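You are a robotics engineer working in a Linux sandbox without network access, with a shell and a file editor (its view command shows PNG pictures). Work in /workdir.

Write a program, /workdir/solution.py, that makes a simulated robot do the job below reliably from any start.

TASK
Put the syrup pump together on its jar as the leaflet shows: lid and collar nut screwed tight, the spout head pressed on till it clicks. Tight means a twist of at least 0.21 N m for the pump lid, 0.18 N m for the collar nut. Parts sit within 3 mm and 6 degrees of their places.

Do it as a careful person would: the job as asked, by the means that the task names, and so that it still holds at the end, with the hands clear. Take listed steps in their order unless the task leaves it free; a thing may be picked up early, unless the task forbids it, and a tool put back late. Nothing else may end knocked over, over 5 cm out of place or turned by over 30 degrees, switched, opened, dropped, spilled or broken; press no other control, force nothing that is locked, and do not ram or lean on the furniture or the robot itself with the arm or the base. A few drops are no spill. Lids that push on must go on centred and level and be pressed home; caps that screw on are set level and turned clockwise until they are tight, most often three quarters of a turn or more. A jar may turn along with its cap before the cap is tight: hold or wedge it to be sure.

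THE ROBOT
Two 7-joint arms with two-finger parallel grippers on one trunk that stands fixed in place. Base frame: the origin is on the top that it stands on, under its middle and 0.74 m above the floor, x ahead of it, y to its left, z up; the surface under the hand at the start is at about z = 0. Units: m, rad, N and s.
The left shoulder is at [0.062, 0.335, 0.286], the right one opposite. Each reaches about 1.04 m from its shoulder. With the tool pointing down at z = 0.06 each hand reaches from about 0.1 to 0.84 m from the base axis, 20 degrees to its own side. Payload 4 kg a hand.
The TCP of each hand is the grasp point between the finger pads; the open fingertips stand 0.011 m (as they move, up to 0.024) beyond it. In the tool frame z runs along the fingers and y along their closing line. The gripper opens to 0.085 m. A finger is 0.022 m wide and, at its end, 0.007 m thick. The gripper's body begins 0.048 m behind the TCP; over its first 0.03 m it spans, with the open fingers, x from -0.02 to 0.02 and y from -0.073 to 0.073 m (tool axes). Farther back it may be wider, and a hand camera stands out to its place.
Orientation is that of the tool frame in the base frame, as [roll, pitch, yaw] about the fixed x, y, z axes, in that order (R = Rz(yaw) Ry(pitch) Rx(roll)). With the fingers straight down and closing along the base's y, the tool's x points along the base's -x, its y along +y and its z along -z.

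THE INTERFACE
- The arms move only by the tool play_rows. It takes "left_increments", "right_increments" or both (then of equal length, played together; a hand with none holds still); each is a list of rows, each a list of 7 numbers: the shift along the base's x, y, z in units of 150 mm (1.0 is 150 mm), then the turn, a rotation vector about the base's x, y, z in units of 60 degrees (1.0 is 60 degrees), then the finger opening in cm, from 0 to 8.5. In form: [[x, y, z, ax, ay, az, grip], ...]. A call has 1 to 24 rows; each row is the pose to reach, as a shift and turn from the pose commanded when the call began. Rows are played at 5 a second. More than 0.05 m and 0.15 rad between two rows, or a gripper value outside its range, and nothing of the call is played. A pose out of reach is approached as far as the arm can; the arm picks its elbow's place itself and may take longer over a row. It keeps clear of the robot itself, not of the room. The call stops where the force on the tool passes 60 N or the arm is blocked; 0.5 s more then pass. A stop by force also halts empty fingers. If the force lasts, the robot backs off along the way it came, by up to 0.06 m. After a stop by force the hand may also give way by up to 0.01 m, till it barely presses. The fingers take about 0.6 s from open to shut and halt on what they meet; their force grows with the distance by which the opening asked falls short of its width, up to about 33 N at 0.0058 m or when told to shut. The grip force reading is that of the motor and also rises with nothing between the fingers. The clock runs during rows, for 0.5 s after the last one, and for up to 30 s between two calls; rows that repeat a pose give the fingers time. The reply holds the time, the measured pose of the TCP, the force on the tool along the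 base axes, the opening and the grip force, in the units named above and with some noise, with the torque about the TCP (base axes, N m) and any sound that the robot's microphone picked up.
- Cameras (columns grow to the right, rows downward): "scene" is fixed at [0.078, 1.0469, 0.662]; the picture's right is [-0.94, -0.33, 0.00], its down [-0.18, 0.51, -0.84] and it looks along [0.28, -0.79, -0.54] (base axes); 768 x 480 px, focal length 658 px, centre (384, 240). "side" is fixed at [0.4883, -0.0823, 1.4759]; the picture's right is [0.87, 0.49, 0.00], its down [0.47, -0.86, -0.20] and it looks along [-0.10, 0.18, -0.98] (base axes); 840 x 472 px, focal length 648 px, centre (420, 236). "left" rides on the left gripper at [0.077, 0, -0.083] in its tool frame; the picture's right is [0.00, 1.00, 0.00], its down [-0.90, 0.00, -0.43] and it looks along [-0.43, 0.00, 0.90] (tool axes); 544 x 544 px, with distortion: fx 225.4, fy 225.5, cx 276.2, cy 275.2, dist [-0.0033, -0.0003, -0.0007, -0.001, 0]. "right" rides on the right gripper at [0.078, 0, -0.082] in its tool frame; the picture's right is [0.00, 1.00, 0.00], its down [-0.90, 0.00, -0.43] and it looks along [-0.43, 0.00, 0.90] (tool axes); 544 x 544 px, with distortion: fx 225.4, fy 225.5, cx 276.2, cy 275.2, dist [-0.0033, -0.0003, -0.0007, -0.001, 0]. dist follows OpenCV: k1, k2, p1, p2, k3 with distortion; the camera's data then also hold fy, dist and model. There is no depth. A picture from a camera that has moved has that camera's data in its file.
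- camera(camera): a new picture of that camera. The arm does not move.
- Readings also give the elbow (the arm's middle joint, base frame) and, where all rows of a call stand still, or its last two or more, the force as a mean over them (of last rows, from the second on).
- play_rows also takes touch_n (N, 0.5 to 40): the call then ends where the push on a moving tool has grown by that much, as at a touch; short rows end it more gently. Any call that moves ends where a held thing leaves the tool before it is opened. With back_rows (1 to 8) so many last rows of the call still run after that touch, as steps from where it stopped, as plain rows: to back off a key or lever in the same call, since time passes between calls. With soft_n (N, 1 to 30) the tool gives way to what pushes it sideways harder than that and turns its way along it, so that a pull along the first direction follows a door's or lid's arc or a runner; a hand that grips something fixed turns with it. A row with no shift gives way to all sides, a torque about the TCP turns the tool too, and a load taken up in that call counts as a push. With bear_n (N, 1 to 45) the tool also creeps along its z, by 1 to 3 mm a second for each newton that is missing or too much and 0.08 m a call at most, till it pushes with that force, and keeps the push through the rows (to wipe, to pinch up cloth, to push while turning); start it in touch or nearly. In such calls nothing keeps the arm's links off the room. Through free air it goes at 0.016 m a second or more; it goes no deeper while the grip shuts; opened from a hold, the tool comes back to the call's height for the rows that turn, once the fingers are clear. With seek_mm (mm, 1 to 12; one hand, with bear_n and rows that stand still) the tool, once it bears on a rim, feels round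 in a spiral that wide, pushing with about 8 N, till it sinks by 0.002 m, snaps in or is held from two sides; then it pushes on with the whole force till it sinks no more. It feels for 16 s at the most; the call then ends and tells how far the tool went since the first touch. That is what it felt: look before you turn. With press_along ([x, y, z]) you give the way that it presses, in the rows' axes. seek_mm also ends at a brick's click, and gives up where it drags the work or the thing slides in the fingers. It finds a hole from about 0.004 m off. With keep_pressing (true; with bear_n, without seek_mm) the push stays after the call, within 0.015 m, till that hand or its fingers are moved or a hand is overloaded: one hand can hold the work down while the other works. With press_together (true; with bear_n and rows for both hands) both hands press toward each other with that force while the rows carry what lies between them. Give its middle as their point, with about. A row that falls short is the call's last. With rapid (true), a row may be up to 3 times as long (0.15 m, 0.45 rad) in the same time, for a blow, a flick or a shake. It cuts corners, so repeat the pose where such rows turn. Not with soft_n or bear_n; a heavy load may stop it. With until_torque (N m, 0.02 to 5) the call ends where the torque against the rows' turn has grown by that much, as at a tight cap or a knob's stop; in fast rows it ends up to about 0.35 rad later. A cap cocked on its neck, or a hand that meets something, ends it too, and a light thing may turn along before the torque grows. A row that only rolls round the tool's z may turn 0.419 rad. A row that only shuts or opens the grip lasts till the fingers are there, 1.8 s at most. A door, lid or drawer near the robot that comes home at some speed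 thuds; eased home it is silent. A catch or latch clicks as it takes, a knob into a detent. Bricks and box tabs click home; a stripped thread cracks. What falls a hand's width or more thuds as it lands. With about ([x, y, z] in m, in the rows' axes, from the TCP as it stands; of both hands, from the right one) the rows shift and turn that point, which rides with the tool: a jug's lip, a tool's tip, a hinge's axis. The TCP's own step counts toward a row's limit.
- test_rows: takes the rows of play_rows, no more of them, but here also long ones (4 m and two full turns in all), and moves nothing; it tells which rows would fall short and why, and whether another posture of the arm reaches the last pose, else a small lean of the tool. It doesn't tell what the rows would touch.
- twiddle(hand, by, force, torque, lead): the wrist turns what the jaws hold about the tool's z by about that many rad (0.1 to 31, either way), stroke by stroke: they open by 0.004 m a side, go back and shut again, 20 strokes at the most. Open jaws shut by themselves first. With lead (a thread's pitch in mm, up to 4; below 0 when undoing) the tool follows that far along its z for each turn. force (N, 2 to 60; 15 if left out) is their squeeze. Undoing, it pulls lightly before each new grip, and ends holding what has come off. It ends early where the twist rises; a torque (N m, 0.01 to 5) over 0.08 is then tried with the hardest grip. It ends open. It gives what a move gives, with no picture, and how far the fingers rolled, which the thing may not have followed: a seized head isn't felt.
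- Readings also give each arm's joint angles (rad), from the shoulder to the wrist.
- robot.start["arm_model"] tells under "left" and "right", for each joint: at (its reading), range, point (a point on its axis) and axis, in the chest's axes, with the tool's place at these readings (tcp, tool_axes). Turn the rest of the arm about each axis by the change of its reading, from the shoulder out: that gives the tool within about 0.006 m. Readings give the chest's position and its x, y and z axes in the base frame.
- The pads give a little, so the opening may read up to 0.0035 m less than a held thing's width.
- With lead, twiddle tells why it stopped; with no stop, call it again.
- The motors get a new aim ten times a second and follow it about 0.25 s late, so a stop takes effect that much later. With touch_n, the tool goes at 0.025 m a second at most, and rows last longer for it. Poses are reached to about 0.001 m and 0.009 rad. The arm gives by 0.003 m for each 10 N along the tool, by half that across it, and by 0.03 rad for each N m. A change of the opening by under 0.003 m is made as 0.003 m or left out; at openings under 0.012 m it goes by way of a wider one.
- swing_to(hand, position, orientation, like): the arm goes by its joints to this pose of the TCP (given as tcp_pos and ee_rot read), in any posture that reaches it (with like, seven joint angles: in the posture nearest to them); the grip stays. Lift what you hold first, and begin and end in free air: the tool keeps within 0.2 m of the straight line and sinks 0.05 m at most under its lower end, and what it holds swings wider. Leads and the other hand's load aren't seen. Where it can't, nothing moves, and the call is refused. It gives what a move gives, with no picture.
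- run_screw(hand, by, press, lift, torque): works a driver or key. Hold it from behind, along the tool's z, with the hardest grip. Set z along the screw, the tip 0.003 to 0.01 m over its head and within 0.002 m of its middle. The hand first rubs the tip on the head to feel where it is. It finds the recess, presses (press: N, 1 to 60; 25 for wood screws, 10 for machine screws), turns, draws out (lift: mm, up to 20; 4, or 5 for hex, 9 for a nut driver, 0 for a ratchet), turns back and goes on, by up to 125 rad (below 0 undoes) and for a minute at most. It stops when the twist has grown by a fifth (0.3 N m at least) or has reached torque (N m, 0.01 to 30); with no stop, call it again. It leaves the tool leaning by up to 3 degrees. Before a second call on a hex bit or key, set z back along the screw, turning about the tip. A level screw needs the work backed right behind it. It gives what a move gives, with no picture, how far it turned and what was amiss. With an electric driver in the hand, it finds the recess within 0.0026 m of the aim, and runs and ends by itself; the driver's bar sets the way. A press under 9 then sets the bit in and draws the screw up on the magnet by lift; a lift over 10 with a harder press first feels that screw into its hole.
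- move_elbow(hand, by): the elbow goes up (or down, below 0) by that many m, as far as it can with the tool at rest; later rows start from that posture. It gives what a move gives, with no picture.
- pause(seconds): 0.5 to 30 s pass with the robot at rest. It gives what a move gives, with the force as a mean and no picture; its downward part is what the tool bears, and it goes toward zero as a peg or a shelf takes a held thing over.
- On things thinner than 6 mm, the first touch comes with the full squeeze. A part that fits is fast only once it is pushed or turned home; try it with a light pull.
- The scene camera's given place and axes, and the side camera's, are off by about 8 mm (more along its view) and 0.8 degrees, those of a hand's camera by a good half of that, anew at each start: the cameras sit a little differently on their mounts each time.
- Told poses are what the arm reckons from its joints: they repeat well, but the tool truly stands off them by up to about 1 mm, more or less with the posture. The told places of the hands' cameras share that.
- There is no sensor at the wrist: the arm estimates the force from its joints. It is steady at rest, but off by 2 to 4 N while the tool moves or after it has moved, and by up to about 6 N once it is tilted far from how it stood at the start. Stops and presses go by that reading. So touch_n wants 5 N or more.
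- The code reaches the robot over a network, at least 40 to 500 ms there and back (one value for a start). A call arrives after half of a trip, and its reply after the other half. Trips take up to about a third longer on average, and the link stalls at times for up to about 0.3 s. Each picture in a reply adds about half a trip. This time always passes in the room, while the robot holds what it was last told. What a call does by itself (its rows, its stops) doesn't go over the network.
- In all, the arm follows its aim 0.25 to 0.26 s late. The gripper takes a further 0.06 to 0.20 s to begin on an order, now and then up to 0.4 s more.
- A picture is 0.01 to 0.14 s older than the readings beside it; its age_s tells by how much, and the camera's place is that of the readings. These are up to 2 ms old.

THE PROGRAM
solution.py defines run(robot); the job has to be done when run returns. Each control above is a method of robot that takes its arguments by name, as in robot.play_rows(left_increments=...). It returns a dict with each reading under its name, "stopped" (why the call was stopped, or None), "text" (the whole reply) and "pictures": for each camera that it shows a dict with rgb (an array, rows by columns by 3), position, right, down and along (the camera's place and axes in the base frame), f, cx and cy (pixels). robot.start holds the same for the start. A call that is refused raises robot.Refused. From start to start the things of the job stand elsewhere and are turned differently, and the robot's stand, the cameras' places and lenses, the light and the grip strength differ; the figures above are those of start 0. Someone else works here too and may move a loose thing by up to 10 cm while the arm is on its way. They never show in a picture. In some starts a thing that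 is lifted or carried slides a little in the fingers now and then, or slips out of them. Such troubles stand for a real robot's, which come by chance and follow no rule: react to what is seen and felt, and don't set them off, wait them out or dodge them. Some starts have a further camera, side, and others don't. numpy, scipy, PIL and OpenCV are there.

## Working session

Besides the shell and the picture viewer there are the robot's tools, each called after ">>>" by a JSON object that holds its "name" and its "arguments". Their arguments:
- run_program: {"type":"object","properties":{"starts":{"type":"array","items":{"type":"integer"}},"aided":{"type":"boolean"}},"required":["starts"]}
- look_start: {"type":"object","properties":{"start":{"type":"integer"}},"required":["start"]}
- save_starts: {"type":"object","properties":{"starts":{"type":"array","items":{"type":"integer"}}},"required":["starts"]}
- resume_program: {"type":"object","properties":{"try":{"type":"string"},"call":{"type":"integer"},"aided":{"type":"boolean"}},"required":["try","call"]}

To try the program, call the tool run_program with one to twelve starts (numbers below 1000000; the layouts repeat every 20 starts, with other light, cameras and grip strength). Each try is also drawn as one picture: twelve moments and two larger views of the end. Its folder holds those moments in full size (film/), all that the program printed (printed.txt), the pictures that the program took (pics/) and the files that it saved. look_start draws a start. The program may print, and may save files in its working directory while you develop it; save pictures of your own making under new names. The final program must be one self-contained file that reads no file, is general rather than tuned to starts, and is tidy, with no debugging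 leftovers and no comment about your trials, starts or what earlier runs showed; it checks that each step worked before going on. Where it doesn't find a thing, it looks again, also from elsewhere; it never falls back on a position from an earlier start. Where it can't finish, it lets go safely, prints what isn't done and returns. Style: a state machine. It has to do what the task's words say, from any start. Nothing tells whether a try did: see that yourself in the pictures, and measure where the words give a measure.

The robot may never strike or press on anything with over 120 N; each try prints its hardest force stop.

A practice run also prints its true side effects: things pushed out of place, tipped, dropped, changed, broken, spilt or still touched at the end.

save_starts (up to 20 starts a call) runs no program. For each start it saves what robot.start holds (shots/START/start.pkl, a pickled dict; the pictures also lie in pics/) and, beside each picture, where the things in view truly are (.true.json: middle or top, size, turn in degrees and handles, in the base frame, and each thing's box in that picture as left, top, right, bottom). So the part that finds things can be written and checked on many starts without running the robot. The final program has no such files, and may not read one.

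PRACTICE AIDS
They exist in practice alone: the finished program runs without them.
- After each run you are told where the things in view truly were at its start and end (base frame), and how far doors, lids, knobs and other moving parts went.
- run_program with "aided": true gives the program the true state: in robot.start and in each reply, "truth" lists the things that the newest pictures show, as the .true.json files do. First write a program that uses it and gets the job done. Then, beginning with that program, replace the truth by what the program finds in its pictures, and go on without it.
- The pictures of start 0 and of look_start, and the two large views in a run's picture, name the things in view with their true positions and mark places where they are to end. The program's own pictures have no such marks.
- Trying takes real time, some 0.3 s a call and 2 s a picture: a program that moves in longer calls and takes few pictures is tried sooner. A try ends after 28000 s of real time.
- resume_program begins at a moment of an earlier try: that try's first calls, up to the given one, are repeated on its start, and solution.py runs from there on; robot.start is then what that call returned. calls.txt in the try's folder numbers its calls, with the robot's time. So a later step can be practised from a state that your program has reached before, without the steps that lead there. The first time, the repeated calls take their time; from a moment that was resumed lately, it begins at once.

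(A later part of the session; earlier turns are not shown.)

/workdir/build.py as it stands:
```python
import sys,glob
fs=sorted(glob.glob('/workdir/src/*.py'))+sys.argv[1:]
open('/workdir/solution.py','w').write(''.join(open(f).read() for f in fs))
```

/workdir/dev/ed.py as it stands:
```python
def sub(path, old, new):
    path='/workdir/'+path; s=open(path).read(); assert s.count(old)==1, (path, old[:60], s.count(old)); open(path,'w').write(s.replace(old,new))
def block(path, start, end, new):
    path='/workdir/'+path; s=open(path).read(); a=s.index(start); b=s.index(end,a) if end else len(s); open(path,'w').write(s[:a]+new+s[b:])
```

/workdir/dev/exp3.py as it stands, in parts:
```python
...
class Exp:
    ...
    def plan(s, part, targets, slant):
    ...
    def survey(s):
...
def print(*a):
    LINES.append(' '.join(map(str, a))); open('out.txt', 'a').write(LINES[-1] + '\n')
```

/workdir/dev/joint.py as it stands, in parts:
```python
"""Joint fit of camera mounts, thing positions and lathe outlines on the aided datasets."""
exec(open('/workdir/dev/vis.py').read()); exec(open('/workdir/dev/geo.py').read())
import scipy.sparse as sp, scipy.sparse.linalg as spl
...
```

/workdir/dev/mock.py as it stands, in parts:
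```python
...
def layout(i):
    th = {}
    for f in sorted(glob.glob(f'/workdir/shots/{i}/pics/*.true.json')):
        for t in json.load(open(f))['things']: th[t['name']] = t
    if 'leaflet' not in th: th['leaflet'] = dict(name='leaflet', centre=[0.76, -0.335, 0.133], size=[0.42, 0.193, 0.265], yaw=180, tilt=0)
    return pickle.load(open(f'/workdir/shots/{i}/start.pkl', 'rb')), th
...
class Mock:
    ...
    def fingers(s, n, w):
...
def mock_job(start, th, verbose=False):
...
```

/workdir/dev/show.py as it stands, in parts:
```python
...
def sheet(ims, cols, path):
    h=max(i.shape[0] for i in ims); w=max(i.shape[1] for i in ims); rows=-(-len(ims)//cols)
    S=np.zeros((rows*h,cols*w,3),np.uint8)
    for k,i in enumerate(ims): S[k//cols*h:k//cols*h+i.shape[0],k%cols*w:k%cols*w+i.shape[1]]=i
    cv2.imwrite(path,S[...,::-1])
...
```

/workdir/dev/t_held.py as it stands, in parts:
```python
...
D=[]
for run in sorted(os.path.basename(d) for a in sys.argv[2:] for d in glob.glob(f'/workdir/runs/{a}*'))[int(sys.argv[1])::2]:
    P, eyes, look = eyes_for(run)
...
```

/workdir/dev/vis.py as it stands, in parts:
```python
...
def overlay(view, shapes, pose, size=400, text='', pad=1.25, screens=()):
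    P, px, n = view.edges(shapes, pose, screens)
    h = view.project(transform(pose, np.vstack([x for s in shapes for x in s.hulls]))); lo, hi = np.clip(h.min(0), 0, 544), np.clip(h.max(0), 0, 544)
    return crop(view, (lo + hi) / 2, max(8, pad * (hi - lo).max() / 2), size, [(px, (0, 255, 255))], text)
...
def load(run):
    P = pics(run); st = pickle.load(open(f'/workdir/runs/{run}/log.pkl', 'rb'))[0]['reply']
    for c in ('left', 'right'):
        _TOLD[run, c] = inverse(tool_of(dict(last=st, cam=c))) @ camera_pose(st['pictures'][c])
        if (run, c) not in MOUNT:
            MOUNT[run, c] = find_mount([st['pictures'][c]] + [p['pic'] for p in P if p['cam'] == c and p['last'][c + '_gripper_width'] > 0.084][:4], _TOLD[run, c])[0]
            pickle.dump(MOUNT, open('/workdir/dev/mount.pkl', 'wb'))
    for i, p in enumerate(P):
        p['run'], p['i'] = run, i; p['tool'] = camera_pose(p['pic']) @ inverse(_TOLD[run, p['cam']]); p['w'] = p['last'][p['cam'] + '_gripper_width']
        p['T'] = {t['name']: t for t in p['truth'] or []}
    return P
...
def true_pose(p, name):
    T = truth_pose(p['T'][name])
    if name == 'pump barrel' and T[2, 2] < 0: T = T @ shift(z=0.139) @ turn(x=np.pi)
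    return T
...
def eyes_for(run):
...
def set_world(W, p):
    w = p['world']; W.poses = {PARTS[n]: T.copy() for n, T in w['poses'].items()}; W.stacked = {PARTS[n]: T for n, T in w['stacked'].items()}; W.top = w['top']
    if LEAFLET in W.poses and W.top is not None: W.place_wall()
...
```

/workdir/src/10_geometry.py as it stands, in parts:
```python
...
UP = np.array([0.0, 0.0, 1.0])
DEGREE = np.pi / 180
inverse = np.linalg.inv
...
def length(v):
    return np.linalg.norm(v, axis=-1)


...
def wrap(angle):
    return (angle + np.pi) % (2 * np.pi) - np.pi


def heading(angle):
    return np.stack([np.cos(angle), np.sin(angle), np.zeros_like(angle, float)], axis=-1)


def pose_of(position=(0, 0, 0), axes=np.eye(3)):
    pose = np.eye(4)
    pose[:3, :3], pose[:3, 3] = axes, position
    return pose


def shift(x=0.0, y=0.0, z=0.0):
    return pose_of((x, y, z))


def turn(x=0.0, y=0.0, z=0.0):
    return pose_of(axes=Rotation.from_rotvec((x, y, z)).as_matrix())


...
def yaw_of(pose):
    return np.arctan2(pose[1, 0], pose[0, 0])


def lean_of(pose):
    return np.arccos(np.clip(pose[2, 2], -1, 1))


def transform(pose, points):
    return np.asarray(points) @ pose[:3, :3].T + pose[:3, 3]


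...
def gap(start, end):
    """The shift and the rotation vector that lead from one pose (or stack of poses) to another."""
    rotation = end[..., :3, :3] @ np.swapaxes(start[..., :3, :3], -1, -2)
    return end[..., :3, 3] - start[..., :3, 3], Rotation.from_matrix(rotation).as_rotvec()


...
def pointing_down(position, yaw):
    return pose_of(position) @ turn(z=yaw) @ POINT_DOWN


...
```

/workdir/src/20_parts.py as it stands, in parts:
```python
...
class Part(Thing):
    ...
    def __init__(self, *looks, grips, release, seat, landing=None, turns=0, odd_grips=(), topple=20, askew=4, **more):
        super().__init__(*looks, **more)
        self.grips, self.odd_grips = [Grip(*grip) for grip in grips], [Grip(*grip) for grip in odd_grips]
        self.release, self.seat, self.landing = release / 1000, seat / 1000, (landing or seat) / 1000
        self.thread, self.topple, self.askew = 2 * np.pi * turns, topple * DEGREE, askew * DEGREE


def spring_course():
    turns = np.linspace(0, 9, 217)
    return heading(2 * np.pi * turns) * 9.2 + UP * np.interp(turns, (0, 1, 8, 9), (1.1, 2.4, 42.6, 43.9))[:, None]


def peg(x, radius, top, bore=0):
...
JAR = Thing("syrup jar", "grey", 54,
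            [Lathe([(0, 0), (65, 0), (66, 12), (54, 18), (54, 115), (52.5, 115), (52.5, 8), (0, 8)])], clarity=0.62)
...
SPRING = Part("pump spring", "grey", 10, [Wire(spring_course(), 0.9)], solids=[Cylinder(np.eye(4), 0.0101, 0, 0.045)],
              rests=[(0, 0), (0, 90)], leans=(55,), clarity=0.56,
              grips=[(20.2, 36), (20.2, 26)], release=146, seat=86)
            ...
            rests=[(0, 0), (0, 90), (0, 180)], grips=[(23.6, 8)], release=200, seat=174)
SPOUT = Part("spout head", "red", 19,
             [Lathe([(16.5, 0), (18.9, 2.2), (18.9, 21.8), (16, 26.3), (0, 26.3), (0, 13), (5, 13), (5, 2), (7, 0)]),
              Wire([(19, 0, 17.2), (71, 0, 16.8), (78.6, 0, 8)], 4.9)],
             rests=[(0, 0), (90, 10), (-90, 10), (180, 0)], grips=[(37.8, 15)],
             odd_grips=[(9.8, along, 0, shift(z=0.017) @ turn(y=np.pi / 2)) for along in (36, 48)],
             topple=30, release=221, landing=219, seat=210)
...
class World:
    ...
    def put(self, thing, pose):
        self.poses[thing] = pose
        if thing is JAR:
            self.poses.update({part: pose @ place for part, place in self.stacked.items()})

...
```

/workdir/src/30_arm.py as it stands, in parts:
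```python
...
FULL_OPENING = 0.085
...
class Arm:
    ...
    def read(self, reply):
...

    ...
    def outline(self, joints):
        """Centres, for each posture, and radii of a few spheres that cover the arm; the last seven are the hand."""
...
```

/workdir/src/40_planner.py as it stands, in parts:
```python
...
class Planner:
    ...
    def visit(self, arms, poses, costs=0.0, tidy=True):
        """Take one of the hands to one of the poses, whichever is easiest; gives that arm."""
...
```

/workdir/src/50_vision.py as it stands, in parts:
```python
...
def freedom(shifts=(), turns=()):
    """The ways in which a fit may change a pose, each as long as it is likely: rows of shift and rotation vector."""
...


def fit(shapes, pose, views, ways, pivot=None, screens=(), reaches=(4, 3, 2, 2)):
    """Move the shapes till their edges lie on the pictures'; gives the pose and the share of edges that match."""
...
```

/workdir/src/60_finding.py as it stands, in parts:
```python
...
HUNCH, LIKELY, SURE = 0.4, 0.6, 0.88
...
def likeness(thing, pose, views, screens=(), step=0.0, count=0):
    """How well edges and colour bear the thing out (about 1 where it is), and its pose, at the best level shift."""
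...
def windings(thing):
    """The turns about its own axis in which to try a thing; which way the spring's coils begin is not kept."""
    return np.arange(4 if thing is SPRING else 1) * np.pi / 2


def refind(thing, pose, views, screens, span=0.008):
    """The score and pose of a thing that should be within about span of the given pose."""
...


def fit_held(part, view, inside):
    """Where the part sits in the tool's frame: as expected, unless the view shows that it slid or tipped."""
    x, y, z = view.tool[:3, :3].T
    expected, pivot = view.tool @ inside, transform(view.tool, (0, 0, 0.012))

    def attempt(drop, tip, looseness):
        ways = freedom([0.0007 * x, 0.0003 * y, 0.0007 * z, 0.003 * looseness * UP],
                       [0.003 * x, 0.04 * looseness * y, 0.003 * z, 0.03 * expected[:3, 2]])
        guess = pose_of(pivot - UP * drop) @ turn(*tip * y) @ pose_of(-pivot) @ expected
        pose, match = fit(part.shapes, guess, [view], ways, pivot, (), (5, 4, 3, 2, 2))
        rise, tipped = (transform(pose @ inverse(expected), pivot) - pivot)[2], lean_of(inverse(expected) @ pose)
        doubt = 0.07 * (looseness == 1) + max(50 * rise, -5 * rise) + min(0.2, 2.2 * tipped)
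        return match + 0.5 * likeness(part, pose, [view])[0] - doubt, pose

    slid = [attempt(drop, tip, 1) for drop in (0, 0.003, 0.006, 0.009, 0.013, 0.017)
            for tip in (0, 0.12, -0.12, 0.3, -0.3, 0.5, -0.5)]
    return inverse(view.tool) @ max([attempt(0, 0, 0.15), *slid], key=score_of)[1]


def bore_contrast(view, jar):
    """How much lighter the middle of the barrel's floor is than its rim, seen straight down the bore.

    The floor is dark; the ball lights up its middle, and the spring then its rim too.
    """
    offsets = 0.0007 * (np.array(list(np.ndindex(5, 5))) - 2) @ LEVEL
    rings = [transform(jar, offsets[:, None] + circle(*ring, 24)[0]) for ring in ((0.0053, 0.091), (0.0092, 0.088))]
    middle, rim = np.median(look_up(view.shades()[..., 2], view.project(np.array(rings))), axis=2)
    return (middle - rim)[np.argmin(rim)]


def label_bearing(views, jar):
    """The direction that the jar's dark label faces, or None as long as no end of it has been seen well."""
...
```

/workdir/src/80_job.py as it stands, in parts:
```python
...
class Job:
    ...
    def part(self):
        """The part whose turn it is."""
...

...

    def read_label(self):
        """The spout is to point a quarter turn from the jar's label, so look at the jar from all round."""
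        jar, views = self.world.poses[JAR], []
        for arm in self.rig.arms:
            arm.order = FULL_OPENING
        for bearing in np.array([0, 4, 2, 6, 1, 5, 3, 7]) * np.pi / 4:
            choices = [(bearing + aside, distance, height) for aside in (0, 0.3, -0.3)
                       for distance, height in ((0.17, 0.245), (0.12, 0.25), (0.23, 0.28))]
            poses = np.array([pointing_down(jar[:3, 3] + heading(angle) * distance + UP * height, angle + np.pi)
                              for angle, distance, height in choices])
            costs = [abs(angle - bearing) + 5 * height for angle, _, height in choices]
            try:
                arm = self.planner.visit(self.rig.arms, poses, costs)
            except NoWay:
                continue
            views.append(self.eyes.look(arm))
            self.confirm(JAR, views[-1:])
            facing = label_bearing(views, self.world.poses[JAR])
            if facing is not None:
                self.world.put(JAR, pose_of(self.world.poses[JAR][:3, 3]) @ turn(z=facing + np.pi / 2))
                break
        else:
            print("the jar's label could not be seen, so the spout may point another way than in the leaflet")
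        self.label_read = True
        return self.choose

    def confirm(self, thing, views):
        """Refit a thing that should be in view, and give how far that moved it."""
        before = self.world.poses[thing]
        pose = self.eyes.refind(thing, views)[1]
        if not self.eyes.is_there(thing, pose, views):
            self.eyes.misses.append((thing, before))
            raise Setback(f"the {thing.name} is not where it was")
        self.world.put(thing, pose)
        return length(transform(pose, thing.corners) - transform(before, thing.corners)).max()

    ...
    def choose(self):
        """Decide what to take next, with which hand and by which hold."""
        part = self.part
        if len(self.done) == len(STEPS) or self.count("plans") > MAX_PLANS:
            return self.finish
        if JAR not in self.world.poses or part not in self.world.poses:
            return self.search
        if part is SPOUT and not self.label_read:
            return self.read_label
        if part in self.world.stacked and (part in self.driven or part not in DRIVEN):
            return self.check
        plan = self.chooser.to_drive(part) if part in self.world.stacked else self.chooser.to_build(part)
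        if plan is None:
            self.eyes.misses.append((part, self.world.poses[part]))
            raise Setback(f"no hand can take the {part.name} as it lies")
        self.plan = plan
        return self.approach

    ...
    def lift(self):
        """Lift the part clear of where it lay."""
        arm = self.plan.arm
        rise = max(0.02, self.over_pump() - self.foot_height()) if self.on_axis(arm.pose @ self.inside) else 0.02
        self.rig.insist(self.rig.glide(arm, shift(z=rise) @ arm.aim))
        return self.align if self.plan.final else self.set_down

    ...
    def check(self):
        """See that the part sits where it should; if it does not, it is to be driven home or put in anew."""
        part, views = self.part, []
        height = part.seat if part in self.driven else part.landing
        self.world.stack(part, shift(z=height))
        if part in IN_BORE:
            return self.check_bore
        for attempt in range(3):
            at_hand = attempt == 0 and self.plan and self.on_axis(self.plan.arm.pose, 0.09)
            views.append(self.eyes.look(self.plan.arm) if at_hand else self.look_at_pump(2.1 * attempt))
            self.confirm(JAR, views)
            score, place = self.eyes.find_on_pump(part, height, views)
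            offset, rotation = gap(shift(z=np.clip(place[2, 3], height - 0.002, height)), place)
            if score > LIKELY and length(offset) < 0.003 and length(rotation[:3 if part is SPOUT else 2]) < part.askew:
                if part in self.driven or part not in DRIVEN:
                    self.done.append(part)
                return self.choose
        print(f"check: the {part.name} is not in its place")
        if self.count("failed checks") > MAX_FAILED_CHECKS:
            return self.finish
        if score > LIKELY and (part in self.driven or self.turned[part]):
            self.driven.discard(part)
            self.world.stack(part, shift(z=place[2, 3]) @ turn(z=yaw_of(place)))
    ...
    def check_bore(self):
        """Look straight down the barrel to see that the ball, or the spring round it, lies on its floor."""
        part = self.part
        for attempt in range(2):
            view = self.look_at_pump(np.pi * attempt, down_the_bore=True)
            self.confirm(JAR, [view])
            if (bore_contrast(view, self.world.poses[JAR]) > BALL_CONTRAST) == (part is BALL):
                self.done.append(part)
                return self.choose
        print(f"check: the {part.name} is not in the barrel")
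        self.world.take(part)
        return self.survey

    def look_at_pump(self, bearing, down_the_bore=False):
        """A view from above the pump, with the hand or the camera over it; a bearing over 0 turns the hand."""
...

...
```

```bash
cd /workdir && export OMP_NUM_THREADS=1 && python3 - <<'E'
exec(open('/workdir/dev/ed.py').read())
sub('src/20_parts.py','''        self.thread, self.topple, self.askew = 2 * np.pi * turns, topple * DEGREE, askew * DEGREE
''','''        self.thread, self.topple, self.askew = 2 * np.pi * turns, topple * DEGREE, askew * DEGREE

    def sits_true(self, place, height):
        """Whether a pose in the jar's frame is its place, with the foot at that height or a little under it."""
        wanted, ends = shift(z=np.clip(place[2, 3], height - 0.002, height)), np.outer((0, self.height), UP)
        return (length(transform(place, ends) - transform(wanted, ends)).min() < 0.003
                and lean_of(place) < self.askew and (self.spins or abs(yaw_of(place)) < 2 * DEGREE))
''')
sub('src/80_job.py','''            offset, rotation = gap(shift(z=np.clip(place[2, 3], height - 0.002, height)), place)
            if score > LIKELY and length(offset) < 0.003 and length(rotation[:3 if part is SPOUT else 2]) < part.askew:
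''','''            if score > LIKELY and part.sits_true(place, height):
''')
sub('src/60_finding.py','''    """The turns about its own axis in which to try a thing; which way the spring's coils begin is not kept."""
    return np.arange(4 if thing is SPRING else 1) * np.pi / 2
''','''    """The turns about its own axis in which to try a thing.

    Which way the spring's coils begin is not kept, and the spout head may roll a little between the fingers.
    """
    return {SPRING: np.arange(4) * np.pi / 2, SPOUT: (0, 0.07, -0.07, 0.14, -0.14)}.get(thing, (0,))
''')
block('src/60_finding.py','def fit_held(','def bore_contrast(','''def fit_held(part, view, inside):
    """Where the part sits in the tool's frame: as expected, unless the view shows that it rolled, slid or tipped."""
    x, y, z = view.tool[:3, :3].T
    expected, pivot = view.tool @ inside, transform(view.tool, (0, 0, 0.012))

    def attempt(drop, tip, roll, looseness):
        ways = freedom([0.0007 * x, 0.0003 * y, 0.0007 * z, 0.003 * looseness * UP],
                       [0.003 * x, 0.04 * looseness * y, 0.003 * z, 0.03 * expected[:3, 2]])
        guess = pose_of(pivot - UP * drop) @ turn(*tip * y) @ pose_of(-pivot) @ expected @ turn(z=roll)
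        pose, match = fit(part.shapes, guess, [view], ways, pivot, (), (5, 4, 3, 2, 2))
        rise, tipped = (transform(pose @ inverse(expected), pivot) - pivot)[2], lean_of(inverse(expected) @ pose)
        doubt = 0.07 * (looseness == 1) + max(50 * rise, -5 * rise) + min(0.2, 2.2 * tipped) + 0.3 * abs(roll)
        return match + 0.5 * likeness(part, pose, [view])[0] - doubt, pose

    rolled = [attempt(0, 0, roll, 0.15) for roll in windings(part)]
    slid = [attempt(drop, tip, 0, 1) for drop in (0, 0.003, 0.006, 0.009, 0.013, 0.017)
            for tip in (0, 0.12, -0.12, 0.3, -0.3, 0.5, -0.5)]
    return inverse(view.tool) @ max(rolled + slid, key=score_of)[1]


''')
block('src/80_job.py','    def read_label(','    def confirm(','''    def read_label(self):
        """The spout is to point a quarter turn from the jar's label: look for that from all round, then squarely."""
        views = []
        for arm in self.rig.arms:
            arm.order = FULL_OPENING
        sightings = (self.sight_label(bearing * np.pi / 4, views) for bearing in (0, 4, 2, 6, 1, 5, 3, 7))
        facing = next((sighting for sighting in sightings if sighting is not None), None)
        if facing is None:
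            print("the jar's label could not be seen, so the spout may point another way than in the leaflet")
        else:
            squarely = self.sight_label(facing, views)
            yaw = (facing if squarely is None else squarely) + np.pi / 2
            self.world.put(JAR, pose_of(self.world.poses[JAR][:3, 3]) @ turn(z=yaw))
        self.label_read = True
        return self.choose

    def sight_label(self, bearing, views):
        """Add a view of the jar's wall from about that bearing; gives the way that the label faces, or None."""
        choices = [(bearing + aside, distance, height) for aside in (0, 0.3, -0.3)
                   for distance, height in ((0.17, 0.245), (0.12, 0.25), (0.23, 0.28))]
        poses = np.array([pointing_down(self.world.poses[JAR][:3, 3] + heading(angle) * distance + UP * height,
                                        angle + np.pi) for angle, distance, height in choices])
        costs = [abs(angle - bearing) + 5 * height for angle, _, height in choices]
        try:
            views.append(self.eyes.look(self.planner.visit(self.rig.arms, poses, costs)))
        except NoWay:
            return None
        self.confirm(JAR, views[-1:])
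        return label_bearing(views, self.world.poses[JAR])

''')
E
grep -n "def lean_of" -A4 src/10_geometry.py; grep -n "def yaw_of" -A4 src/10_geometry.py
cat > dev/t_spout.py <<'E'
exec(open('/workdir/dev/vis.py').read())
for run in sorted(os.path.basename(d) for a in sys.argv[1:] for d in glob.glob(f'/workdir/runs/{a}*')):
    if not os.path.exists(f'/workdir/runs/{run}/log.pkl'): continue
    P,eyes,look=eyes_for(run); W=eyes.world; out=[]
    for p in P:
        if 'spout head' not in p['T'] or not p['tag'].endswith('spout head') or 'world' not in p: continue
        U=true_pose(p,'spout head'); set_world(W,p); e=lambda T: round(wrap(yaw_of(T)-yaw_of(U))/DEGREE,1)
        if p['tag'].startswith('approach') and SPOUT in W.poses and SPOUT not in W.stacked:
            V=[look(p)]; T0=W.poses[SPOUT]; r=[]
            for k in (0,0.06,-0.1):
                W.put(SPOUT,T0@turn(z=k)); r.append(e(eyes.refind(SPOUT,V)[1]))
            out.append(f'[table {e(T0)} -> {" ".join(map(str,r))}]')
        if p['tag'].startswith(('align','set_down')) and p['world']['inside'] is not None:
            v=look(p); I=p['world']['inside']; out.append(f'[held {e(v.tool@I)} -> {" ".join(str(e(v.tool@fit_held(SPOUT,v,I@turn(z=k)))) for k in (0,0.06,-0.1))}]')
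    print(run,*out,flush=True)
E
(SRC=/workdir/src_025 python3 dev/t_spout.py 026_ > /tmp/b0.txt 2>&1; python3 dev/t_spout.py 026_ > /tmp/b1.txt 2>&1; wait); cat /tmp/b0.txt /tmp/b1.txt
```

```text
74:def lean_of(pose):
75-    return np.arccos(np.clip(pose[2, 2], -1, 1))
76-
77-
78-def transform(pose, points):
70:def yaw_of(pose):
71-    return np.arctan2(pose[1, 0], pose[0, 0])
72-
73-
74-def lean_of(pose):
026_start134 [table 0.5 -> 1.1 1.1 -2.5] [table 1.1 -> 1.1 1.1 -3.5] [held -0.8 -> -1.0 2.4 -6.4]
026_start137 [table 1.6 -> -0.1 -0.1 -0.1] [table -0.1 -> 0.4 0.5 0.4] [held -3.9 -> -3.9 0.6 -9.5] [table -4.0 -> -3.3 0.4 -9.6] [table -3.3 -> -5.9 0.7 -6.0] [held -3.8 -> -0.9 -0.1 -9.6]
026_start134 [table 0.5 -> 1.1 1.1 1.1] [table 1.1 -> 1.1 1.1 1.1] [held -0.8 -> 2.5 2.4 -3.2]
026_start137 [table 1.6 -> -0.1 -0.1 -0.1] [table -0.1 -> 0.5 0.4 0.5] [held -3.9 -> -3.9 0.6 -9.5] [table -4.0 -> 0.4 0.4 0.4] [table -3.3 -> 0.7 0.7 0.7] [held -3.8 -> 0.0 -0.1 -0.2]
```

```bash
cd /workdir && export OMP_NUM_THREADS=1 && cat > dev/t_spout2.py <<'E'
exec(open('/workdir/dev/vis.py').read())
ims=[]
for run in sorted(os.path.basename(d) for a in sys.argv[1:] for d in glob.glob(f'/workdir/runs/{a}*')):
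    P,eyes,look=eyes_for(run); W=eyes.world
    for p in P:
        if 'spout head' not in p['T'] or not p['tag'].endswith('spout head') or 'world' not in p: continue
        U=true_pose(p,'spout head'); e=lambda T: round(wrap(yaw_of(T)-yaw_of(U))/DEGREE,1)
        if p['tag'].startswith(('align','set_down')) and p['world']['inside'] is not None:
            v=look(p); I=p['world']['inside']; T=v.tool@fit_held(SPOUT,v,I)
            ims+= [overlay(v,SPOUT.shapes,v.tool@I,420,f'{run} prior {e(v.tool@I)}'),overlay(v,SPOUT.shapes,T,420,f'fit {e(T)}'),overlay(v,SPOUT.shapes,U,420,'truth')]
            for k in np.arange(-6,7)*0.025:
                Q=v.tool@I@turn(z=k); print(e(Q),round(fit(SPOUT.shapes,Q,[v],freedom(0.0005*np.eye(3)),None,(),(3,2))[1],2),round(likeness(SPOUT,Q,[v])[0],2),end=' | ')
            print()
sheet(ims,3,'/workdir/view/s.png')
E
grep -n "def sheet" -A6 dev/show.py; python3 dev/t_spout2.py 026_
```

```text
10:def sheet(ims, cols, path):
11-    h=max(i.shape[0] for i in ims); w=max(i.shape[1] for i in ims); rows=-(-len(ims)//cols)
12-    S=np.zeros((rows*h,cols*w,3),np.uint8)
13-    for k,i in enumerate(ims): S[k//cols*h:k//cols*h+i.shape[0],k%cols*w:k%cols*w+i.shape[1]]=i
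14-    cv2.imwrite(path,S[...,::-1])
15-def label(im,t):
16-    im=np.ascontiguousarray(im).copy(); cv2.putText(im,t,(4,14),0,0.45,(0,0,0),3); cv2.putText(im,t,(4,14),0,0.45,(255,255,0),1); return im
-9.4 0.55 0.73 | -7.9 0.55 0.73 | -6.5 0.54 0.72 | -5.1 0.55 0.73 | -3.6 0.56 0.71 | -2.2 0.55 0.72 | -0.8 0.54 0.73 | 0.6 0.54 0.74 | 2.1 0.56 0.73 | 3.5 0.55 0.74 | 4.9 0.53 0.74 | 6.4 0.52 0.73 | 7.8 0.52 0.73 | 
-12.5 0.59 0.96 | -11.1 0.59 0.98 | -9.6 0.59 0.99 | -8.2 0.59 0.97 | -6.8 0.59 1.0 | -5.3 0.59 0.97 | -3.9 0.58 0.94 | -2.5 0.58 0.95 | -1.0 0.58 0.95 | 0.4 0.6 0.92 | 1.8 0.6 0.91 | 3.3 0.57 0.91 | 4.7 0.56 0.9 | 
-12.4 0.57 0.74 | -11.0 0.55 0.74 | -9.5 0.56 0.72 | -8.1 0.56 0.74 | -6.7 0.55 0.74 | -5.2 0.54 0.73 | -3.8 0.55 0.75 | -2.4 0.54 0.75 | -0.9 0.57 0.75 | 0.5 0.58 0.76 | 1.9 0.53 0.73 | 3.4 0.52 0.72 | 4.8 0.53 0.7 | 
```

View /workdir/view/s.png

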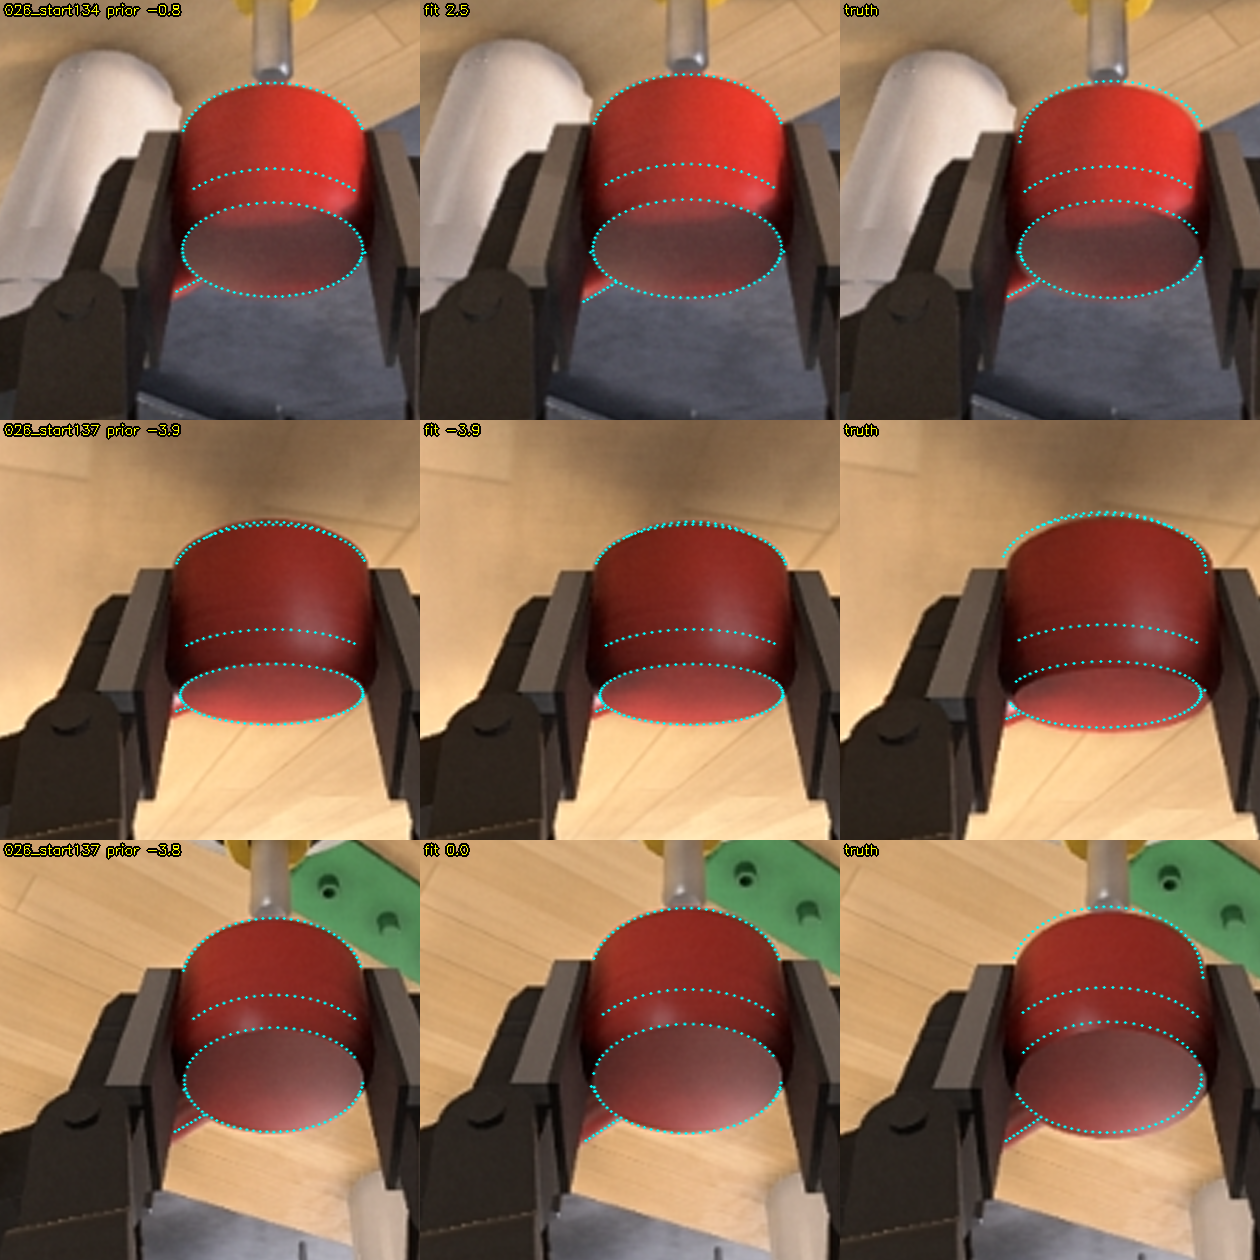

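```bash
cd /workdir && export OMP_NUM_THREADS=1 && python3 - <<'E'
exec(open('/workdir/dev/ed.py').read())
old=open('/workdir/src_025/60_finding.py').read(); old=old[old.index('def fit_held('):old.index('def bore_contrast(')]
block('src/60_finding.py','def fit_held(','def bore_contrast(',old)
sub('src/60_finding.py','and the spout head may roll a little between the fingers.','and the spout head may have rolled a little in the fingers.')
sub('src/80_job.py','''            views.append(self.eyes.look(self.plan.arm) if at_hand else self.look_at_pump(2.1 * attempt))
''','''            views.append(self.eyes.look(self.plan.arm) if at_hand else self.look_at_pump(2.1 * attempt))
            if part is SPOUT and attempt == 0:
                views.append(self.look_at_pump(0, down_the_axis=True))
''')
s=open('/workdir/src/80_job.py').read().replace('down_the_bore','down_the_axis'); open('/workdir/src/80_job.py','w').write(s)
E
awk 'length>120' src/*.py; diff -r src_025 src; (python3 dev/t_carry.py 0 1 2 3 8 > /tmp/b0.txt 2>&1 & python3 dev/t_carry.py 9 10 11 14 17 > /tmp/b1.txt 2>&1; wait); cut -c1-200 /tmp/b0.txt /tmp/b1.txt
```

```text
diff -r src_025/20_parts.py src/20_parts.py
74a75,80
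>     def sits_true(self, place, height):
>         """Whether a pose in the jar's frame is its place, with the foot at that height or a little under it."""
>         wanted, ends = shift(z=np.clip(place[2, 3], height - 0.002, height)), np.outer((0, self.height), UP)
>         return (length(transform(place, ends) - transform(wanted, ends)).min() < 0.003
>                 and lean_of(place) < self.askew and (self.spins or abs(yaw_of(place)) < 2 * DEGREE))
> 
diff -r src_025/60_finding.py src/60_finding.py
137,138c137,141
<     """The turns about its own axis in which to try a thing; which way the spring's coils begin is not kept."""
<     return np.arange(4 if thing is SPRING else 1) * np.pi / 2
---
>     """The turns about its own axis in which to try a thing.
> 
>     Which way the spring's coils begin is not kept, and the spout head may have rolled a little in the fingers.
>     """
>     return {SPRING: np.arange(4) * np.pi / 2, SPOUT: (0, 0.07, -0.07, 0.14, -0.14)}.get(thing, (0,))
diff -r src_025/80_job.py src/80_job.py
91,92c91,92
<         """The spout is to point a quarter turn from the jar's label, so look at the jar from all round."""
<         jar, views = self.world.poses[JAR], []
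---
>         """The spout is to point a quarter turn from the jar's label: look for that from all round, then squarely."""
>         views = []
95,111c95,97
<         for bearing in np.array([0, 4, 2, 6, 1, 5, 3, 7]) * np.pi / 4:
<             choices = [(bearing + aside, distance, height) for aside in (0, 0.3, -0.3)
<                        for distance, height in ((0.17, 0.245), (0.12, 0.25), (0.23, 0.28))]
<             poses = np.array([pointing_down(jar[:3, 3] + heading(angle) * distance + UP * height, angle + np.pi)
<                               for angle, distance, height in choices])
<             costs = [abs(angle - bearing) + 5 * height for angle, _, height in choices]
<             try:
<                 arm = self.planner.visit(self.rig.arms, poses, costs)
<             except NoWay:
<                 continue
<             views.append(self.eyes.look(arm))
<             self.confirm(JAR, views[-1:])
<             facing = label_bearing(views, self.world.poses[JAR])
<             if facing is not None:
<                 self.world.put(JAR, pose_of(self.world.poses[JAR][:3, 3]) @ turn(z=facing + np.pi / 2))
<                 break
<         else:
---
>         sightings = (self.sight_label(bearing * np.pi / 4, views) for bearing in (0, 4, 2, 6, 1, 5, 3, 7))
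>         facing = next((sighting for sighting in sightings if sighting is not None), None)
>         if facing is None:
112a99,102
>         else:
>             squarely = self.sight_label(facing, views)
>             yaw = (facing if squarely is None else squarely) + np.pi / 2
>             self.world.put(JAR, pose_of(self.world.poses[JAR][:3, 3]) @ turn(z=yaw))
115a106,119
>     def sight_label(self, bearing, views):
>         """Add a view of the jar's wall from about that bearing; gives the way that the label faces, or None."""
>         choices = [(bearing + aside, distance, height) for aside in (0, 0.3, -0.3)
>                    for distance, height in ((0.17, 0.245), (0.12, 0.25), (0.23, 0.28))]
>         poses = np.array([pointing_down(self.world.poses[JAR][:3, 3] + heading(angle) * distance + UP * height,
>                                         angle + np.pi) for angle, distance, height in choices])
>         costs = [abs(angle - bearing) + 5 * height for angle, _, height in choices]
>         try:
>             views.append(self.eyes.look(self.planner.visit(self.rig.arms, poses, costs)))
>         except NoWay:
>             return None
>         self.confirm(JAR, views[-1:])
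>         return label_bearing(views, self.world.poses[JAR])
> 
400a405,406
>             if part is SPOUT and attempt == 0:
>                 views.append(self.look_at_pump(0, down_the_axis=True))
403,404c409
<             offset, rotation = gap(shift(z=np.clip(place[2, 3], height - 0.002, height)), place)
<             if score > LIKELY and length(offset) < 0.003 and length(rotation[:3 if part is SPOUT else 2]) < part.askew:
---
>             if score > LIKELY and part.sits_true(place, height):
426c431
<             view = self.look_at_pump(np.pi * attempt, down_the_bore=True)
---
>             view = self.look_at_pump(np.pi * attempt, down_the_axis=True)
435c440
<     def look_at_pump(self, bearing, down_the_bore=False):
---
>     def look_at_pump(self, bearing, down_the_axis=False):
439c444
<         aside = shift(*-self.eyes.mounts[arms[0]][:2, 3], 0.02) if down_the_bore else np.eye(4)
---
>         aside = shift(*-self.eyes.mounts[arms[0]][:2, 3], 0.02) if down_the_axis else np.eye(4)
the pump is put together
0 clock 519 cpu 34 rows 115 mean 0.129 sum 14.8 over .26: 0 lsw 0 (0.0005, 'insert valve ball') (0.0625, 'insert pump barrel')
the pump is put together
1 clock 526 cpu 43 rows 146 mean 0.116 sum 17.0 over .26: 0 lsw 0 (0.0005, 'insert valve ball') (-0.0328, 'survey pump lid')
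the pump is put together
2 clock 511 cpu 30 rows 130 mean 0.142 sum 18.5 over .26: 4 lsw 0 (0.0005, 'insert valve ball') (-0.0193, 'survey pump lid')
     align guide bush (guide bush) rows 21 max 0.29 mean 0.20 swing 0 dist 0.47 rot 2.09 q7 -0.2 -> -1.1 bear 1.0 q [ 1.4  0.7 -0.2  1.8  0.1  0.9 -0.2]
the pump is put together
3 clock 581 cpu 45 rows 158 mean 0.103 sum 16.3 over .26: 0 lsw 0 (0.0005, 'insert valve ball') (0.0137, 'check_bore valve ball')
the pump is put together
8 clock 514 cpu 33 rows 127 mean 0.149 sum 19.0 over .26: 0 lsw 0 (0.0005, 'insert pump spring') (0.0538, 'approach pump barrel')
     align pump barrel (pump barrel) rows 35 max 0.21 mean 0.18 swing 0 dist 0.48 rot 2.12 q7 -0.6 -> 2.0 
the pump is put together
9 clock 504 cpu 36 rows 113 mean 0.136 sum 15.4 over .26: 0 lsw 0 (0.0005, 'insert pump spring') (0.015, 'align pump barrel')
the pump is put together
10 clock 541 cpu 36 rows 152 mean 0.110 sum 16.7 over .26: 0 lsw 0 (0.0005, 'insert pump spring') (0.0376, 'set_down pump barrel')
     set_down pump barrel (pump barrel) rows 16 max 0.16 mean 0.10 swing 0 dist 0.40 rot 0.51 q7 -1.3 -> -0.2 
the pump is put together
11 clock 524 cpu 33 rows 130 mean 0.148 sum 19.2 over .26: 0 lsw 0 (0.0006, 'insert valve ball') (0.022, 'approach spout head')
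     align pump barrel (pump barrel) rows 29 max 0.24 mean 0.19 swing 0 dist 0.37 rot 3.02 q7 -0.6 -> 2.2 
the pump is put together
14 clock 495 cpu 34 rows 111 mean 0.129 sum 14.3 over .26: 0 lsw 0 (0.0006, 'insert valve ball') (0.0616, 'grip portion ring')
the pump is put together
17 clock 536 cpu 38 rows 156 mean 0.107 sum 16.7 over .26: 0 lsw 0 (0.0005, 'insert valve ball') (0.0616, 'approach valve ball')
```

```bash
cd /workdir && grep -l "hardest press" runs/*/out.txt; for f in $(grep -l "hardest press" runs/*/out.txt); do echo $f $(grep -m1 "hardest press" $f | cut -c1-160); done; cat > dev/t_surv_clear.py <<'E'
exec(open('/workdir/dev/vis.py').read()); exec(open('/workdir/dev/mock.py').read())
for a in range(20):
    m,job=mock_job(*layout(a)); worst=[(1,)]
    def watch(n):
        arm=m.arms[n]; c,r=arm.outline(m.q[n][None]); c=c[0,2:]; r=r[2:]
        W=m.world; w=min((lim-c@nn-r).min() for nn,lim in W.walls); walls=W.walls; W.walls=[]
        t=W.distance(c)-r; W.walls=walls
        worst.append((round(min(w,t.min()),3),n,'wall' if w<t.min() else 'thing',int(np.argmin(t)),round(walls[0][1],2),walls[0][0][:2],m.calls))
    m.watch=watch; job.survey(); print(a,min(worst,key=score_of),flush=True)
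E
export OMP_NUM_THREADS=1; python3 dev/t_surv_clear.py
```

```text
runs/012_start63/out.txt
runs/023_start143/out.txt
runs/012_start63/out.txt #567 play_rows: the right upper arm leant on something, up to 53 N | hardest press of base, trunk or arm so far: 35 N | stopped in row 10 (right hand): the a
runs/023_start143/out.txt #1 play_rows: hardest press of base, trunk or arm so far: 56 N
0 (np.float64(0.07), 'right', 'thing', 3, np.float64(0.73), array([1., 0.]), 0)
1 (np.float64(-0.033), 'right', 'wall', 11, np.float64(0.44), array([-0., -1.]), 0)
2 (np.float64(-0.019), 'right', 'wall', 3, np.float64(0.44), array([-0., -1.]), 0)
3 (np.float64(0.017), 'right', 'wall', 3, np.float64(0.44), array([-0., -1.]), 0)
4 (np.float64(0.07), 'right', 'thing', 3, np.float64(0.71), array([1., 0.]), 0)
5 (np.float64(0.07), 'right', 'thing', 3, np.float64(0.71), array([1., 0.]), 0)
6 (np.float64(0.07), 'right', 'thing', 3, np.float64(0.72), array([1., 0.]), 0)
7 (np.float64(0.07), 'right', 'thing', 3, np.float64(0.71), array([1., 0.]), 0)
8 (np.float64(0.07), 'right', 'thing', 3, np.float64(0.72), array([1., 0.]), 0)
9 (np.float64(0.07), 'right', 'thing', 3, np.float64(0.74), array([1., 0.]), 0)
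10 (np.float64(0.07), 'right', 'thing', 3, np.float64(0.71), array([1., 0.]), 0)
11 (np.float64(0.07), 'right', 'thing', 3, np.float64(0.71), array([1., 0.]), 0)
12 (np.float64(0.008), 'right', 'wall', 3, np.float64(0.44), array([-0., -1.]), 0)
13 (np.float64(-0.007), 'right', 'wall', 3, np.float64(0.44), array([-0., -1.]), 0)
14 (np.float64(0.07), 'right', 'thing', 3, np.float64(0.72), array([1., 0.]), 0)
15 (np.float64(0.07), 'right', 'thing', 3, np.float64(0.71), array([1., 0.]), 0)
16 (np.float64(0.07), 'right', 'thing', 3, np.float64(0.73), array([1., 0.]), 0)
17 (np.float64(0.07), 'right', 'thing', 3, np.float64(0.71), array([1., 0.]), 0)
18 (np.float64(0.07), 'right', 'thing', 3, np.float64(0.73), array([1., 0.]), 0)
19 (np.float64(0.07), 'right', 'thing', 3, np.float64(0.71), array([1., 0.]), 0)
```

```bash
cd /workdir && rm -rf src_027 && cp -r src src_027 && python3 build.py dev/common.py dev/wrap.py dev/drop.py
```

```text
(no output)
```

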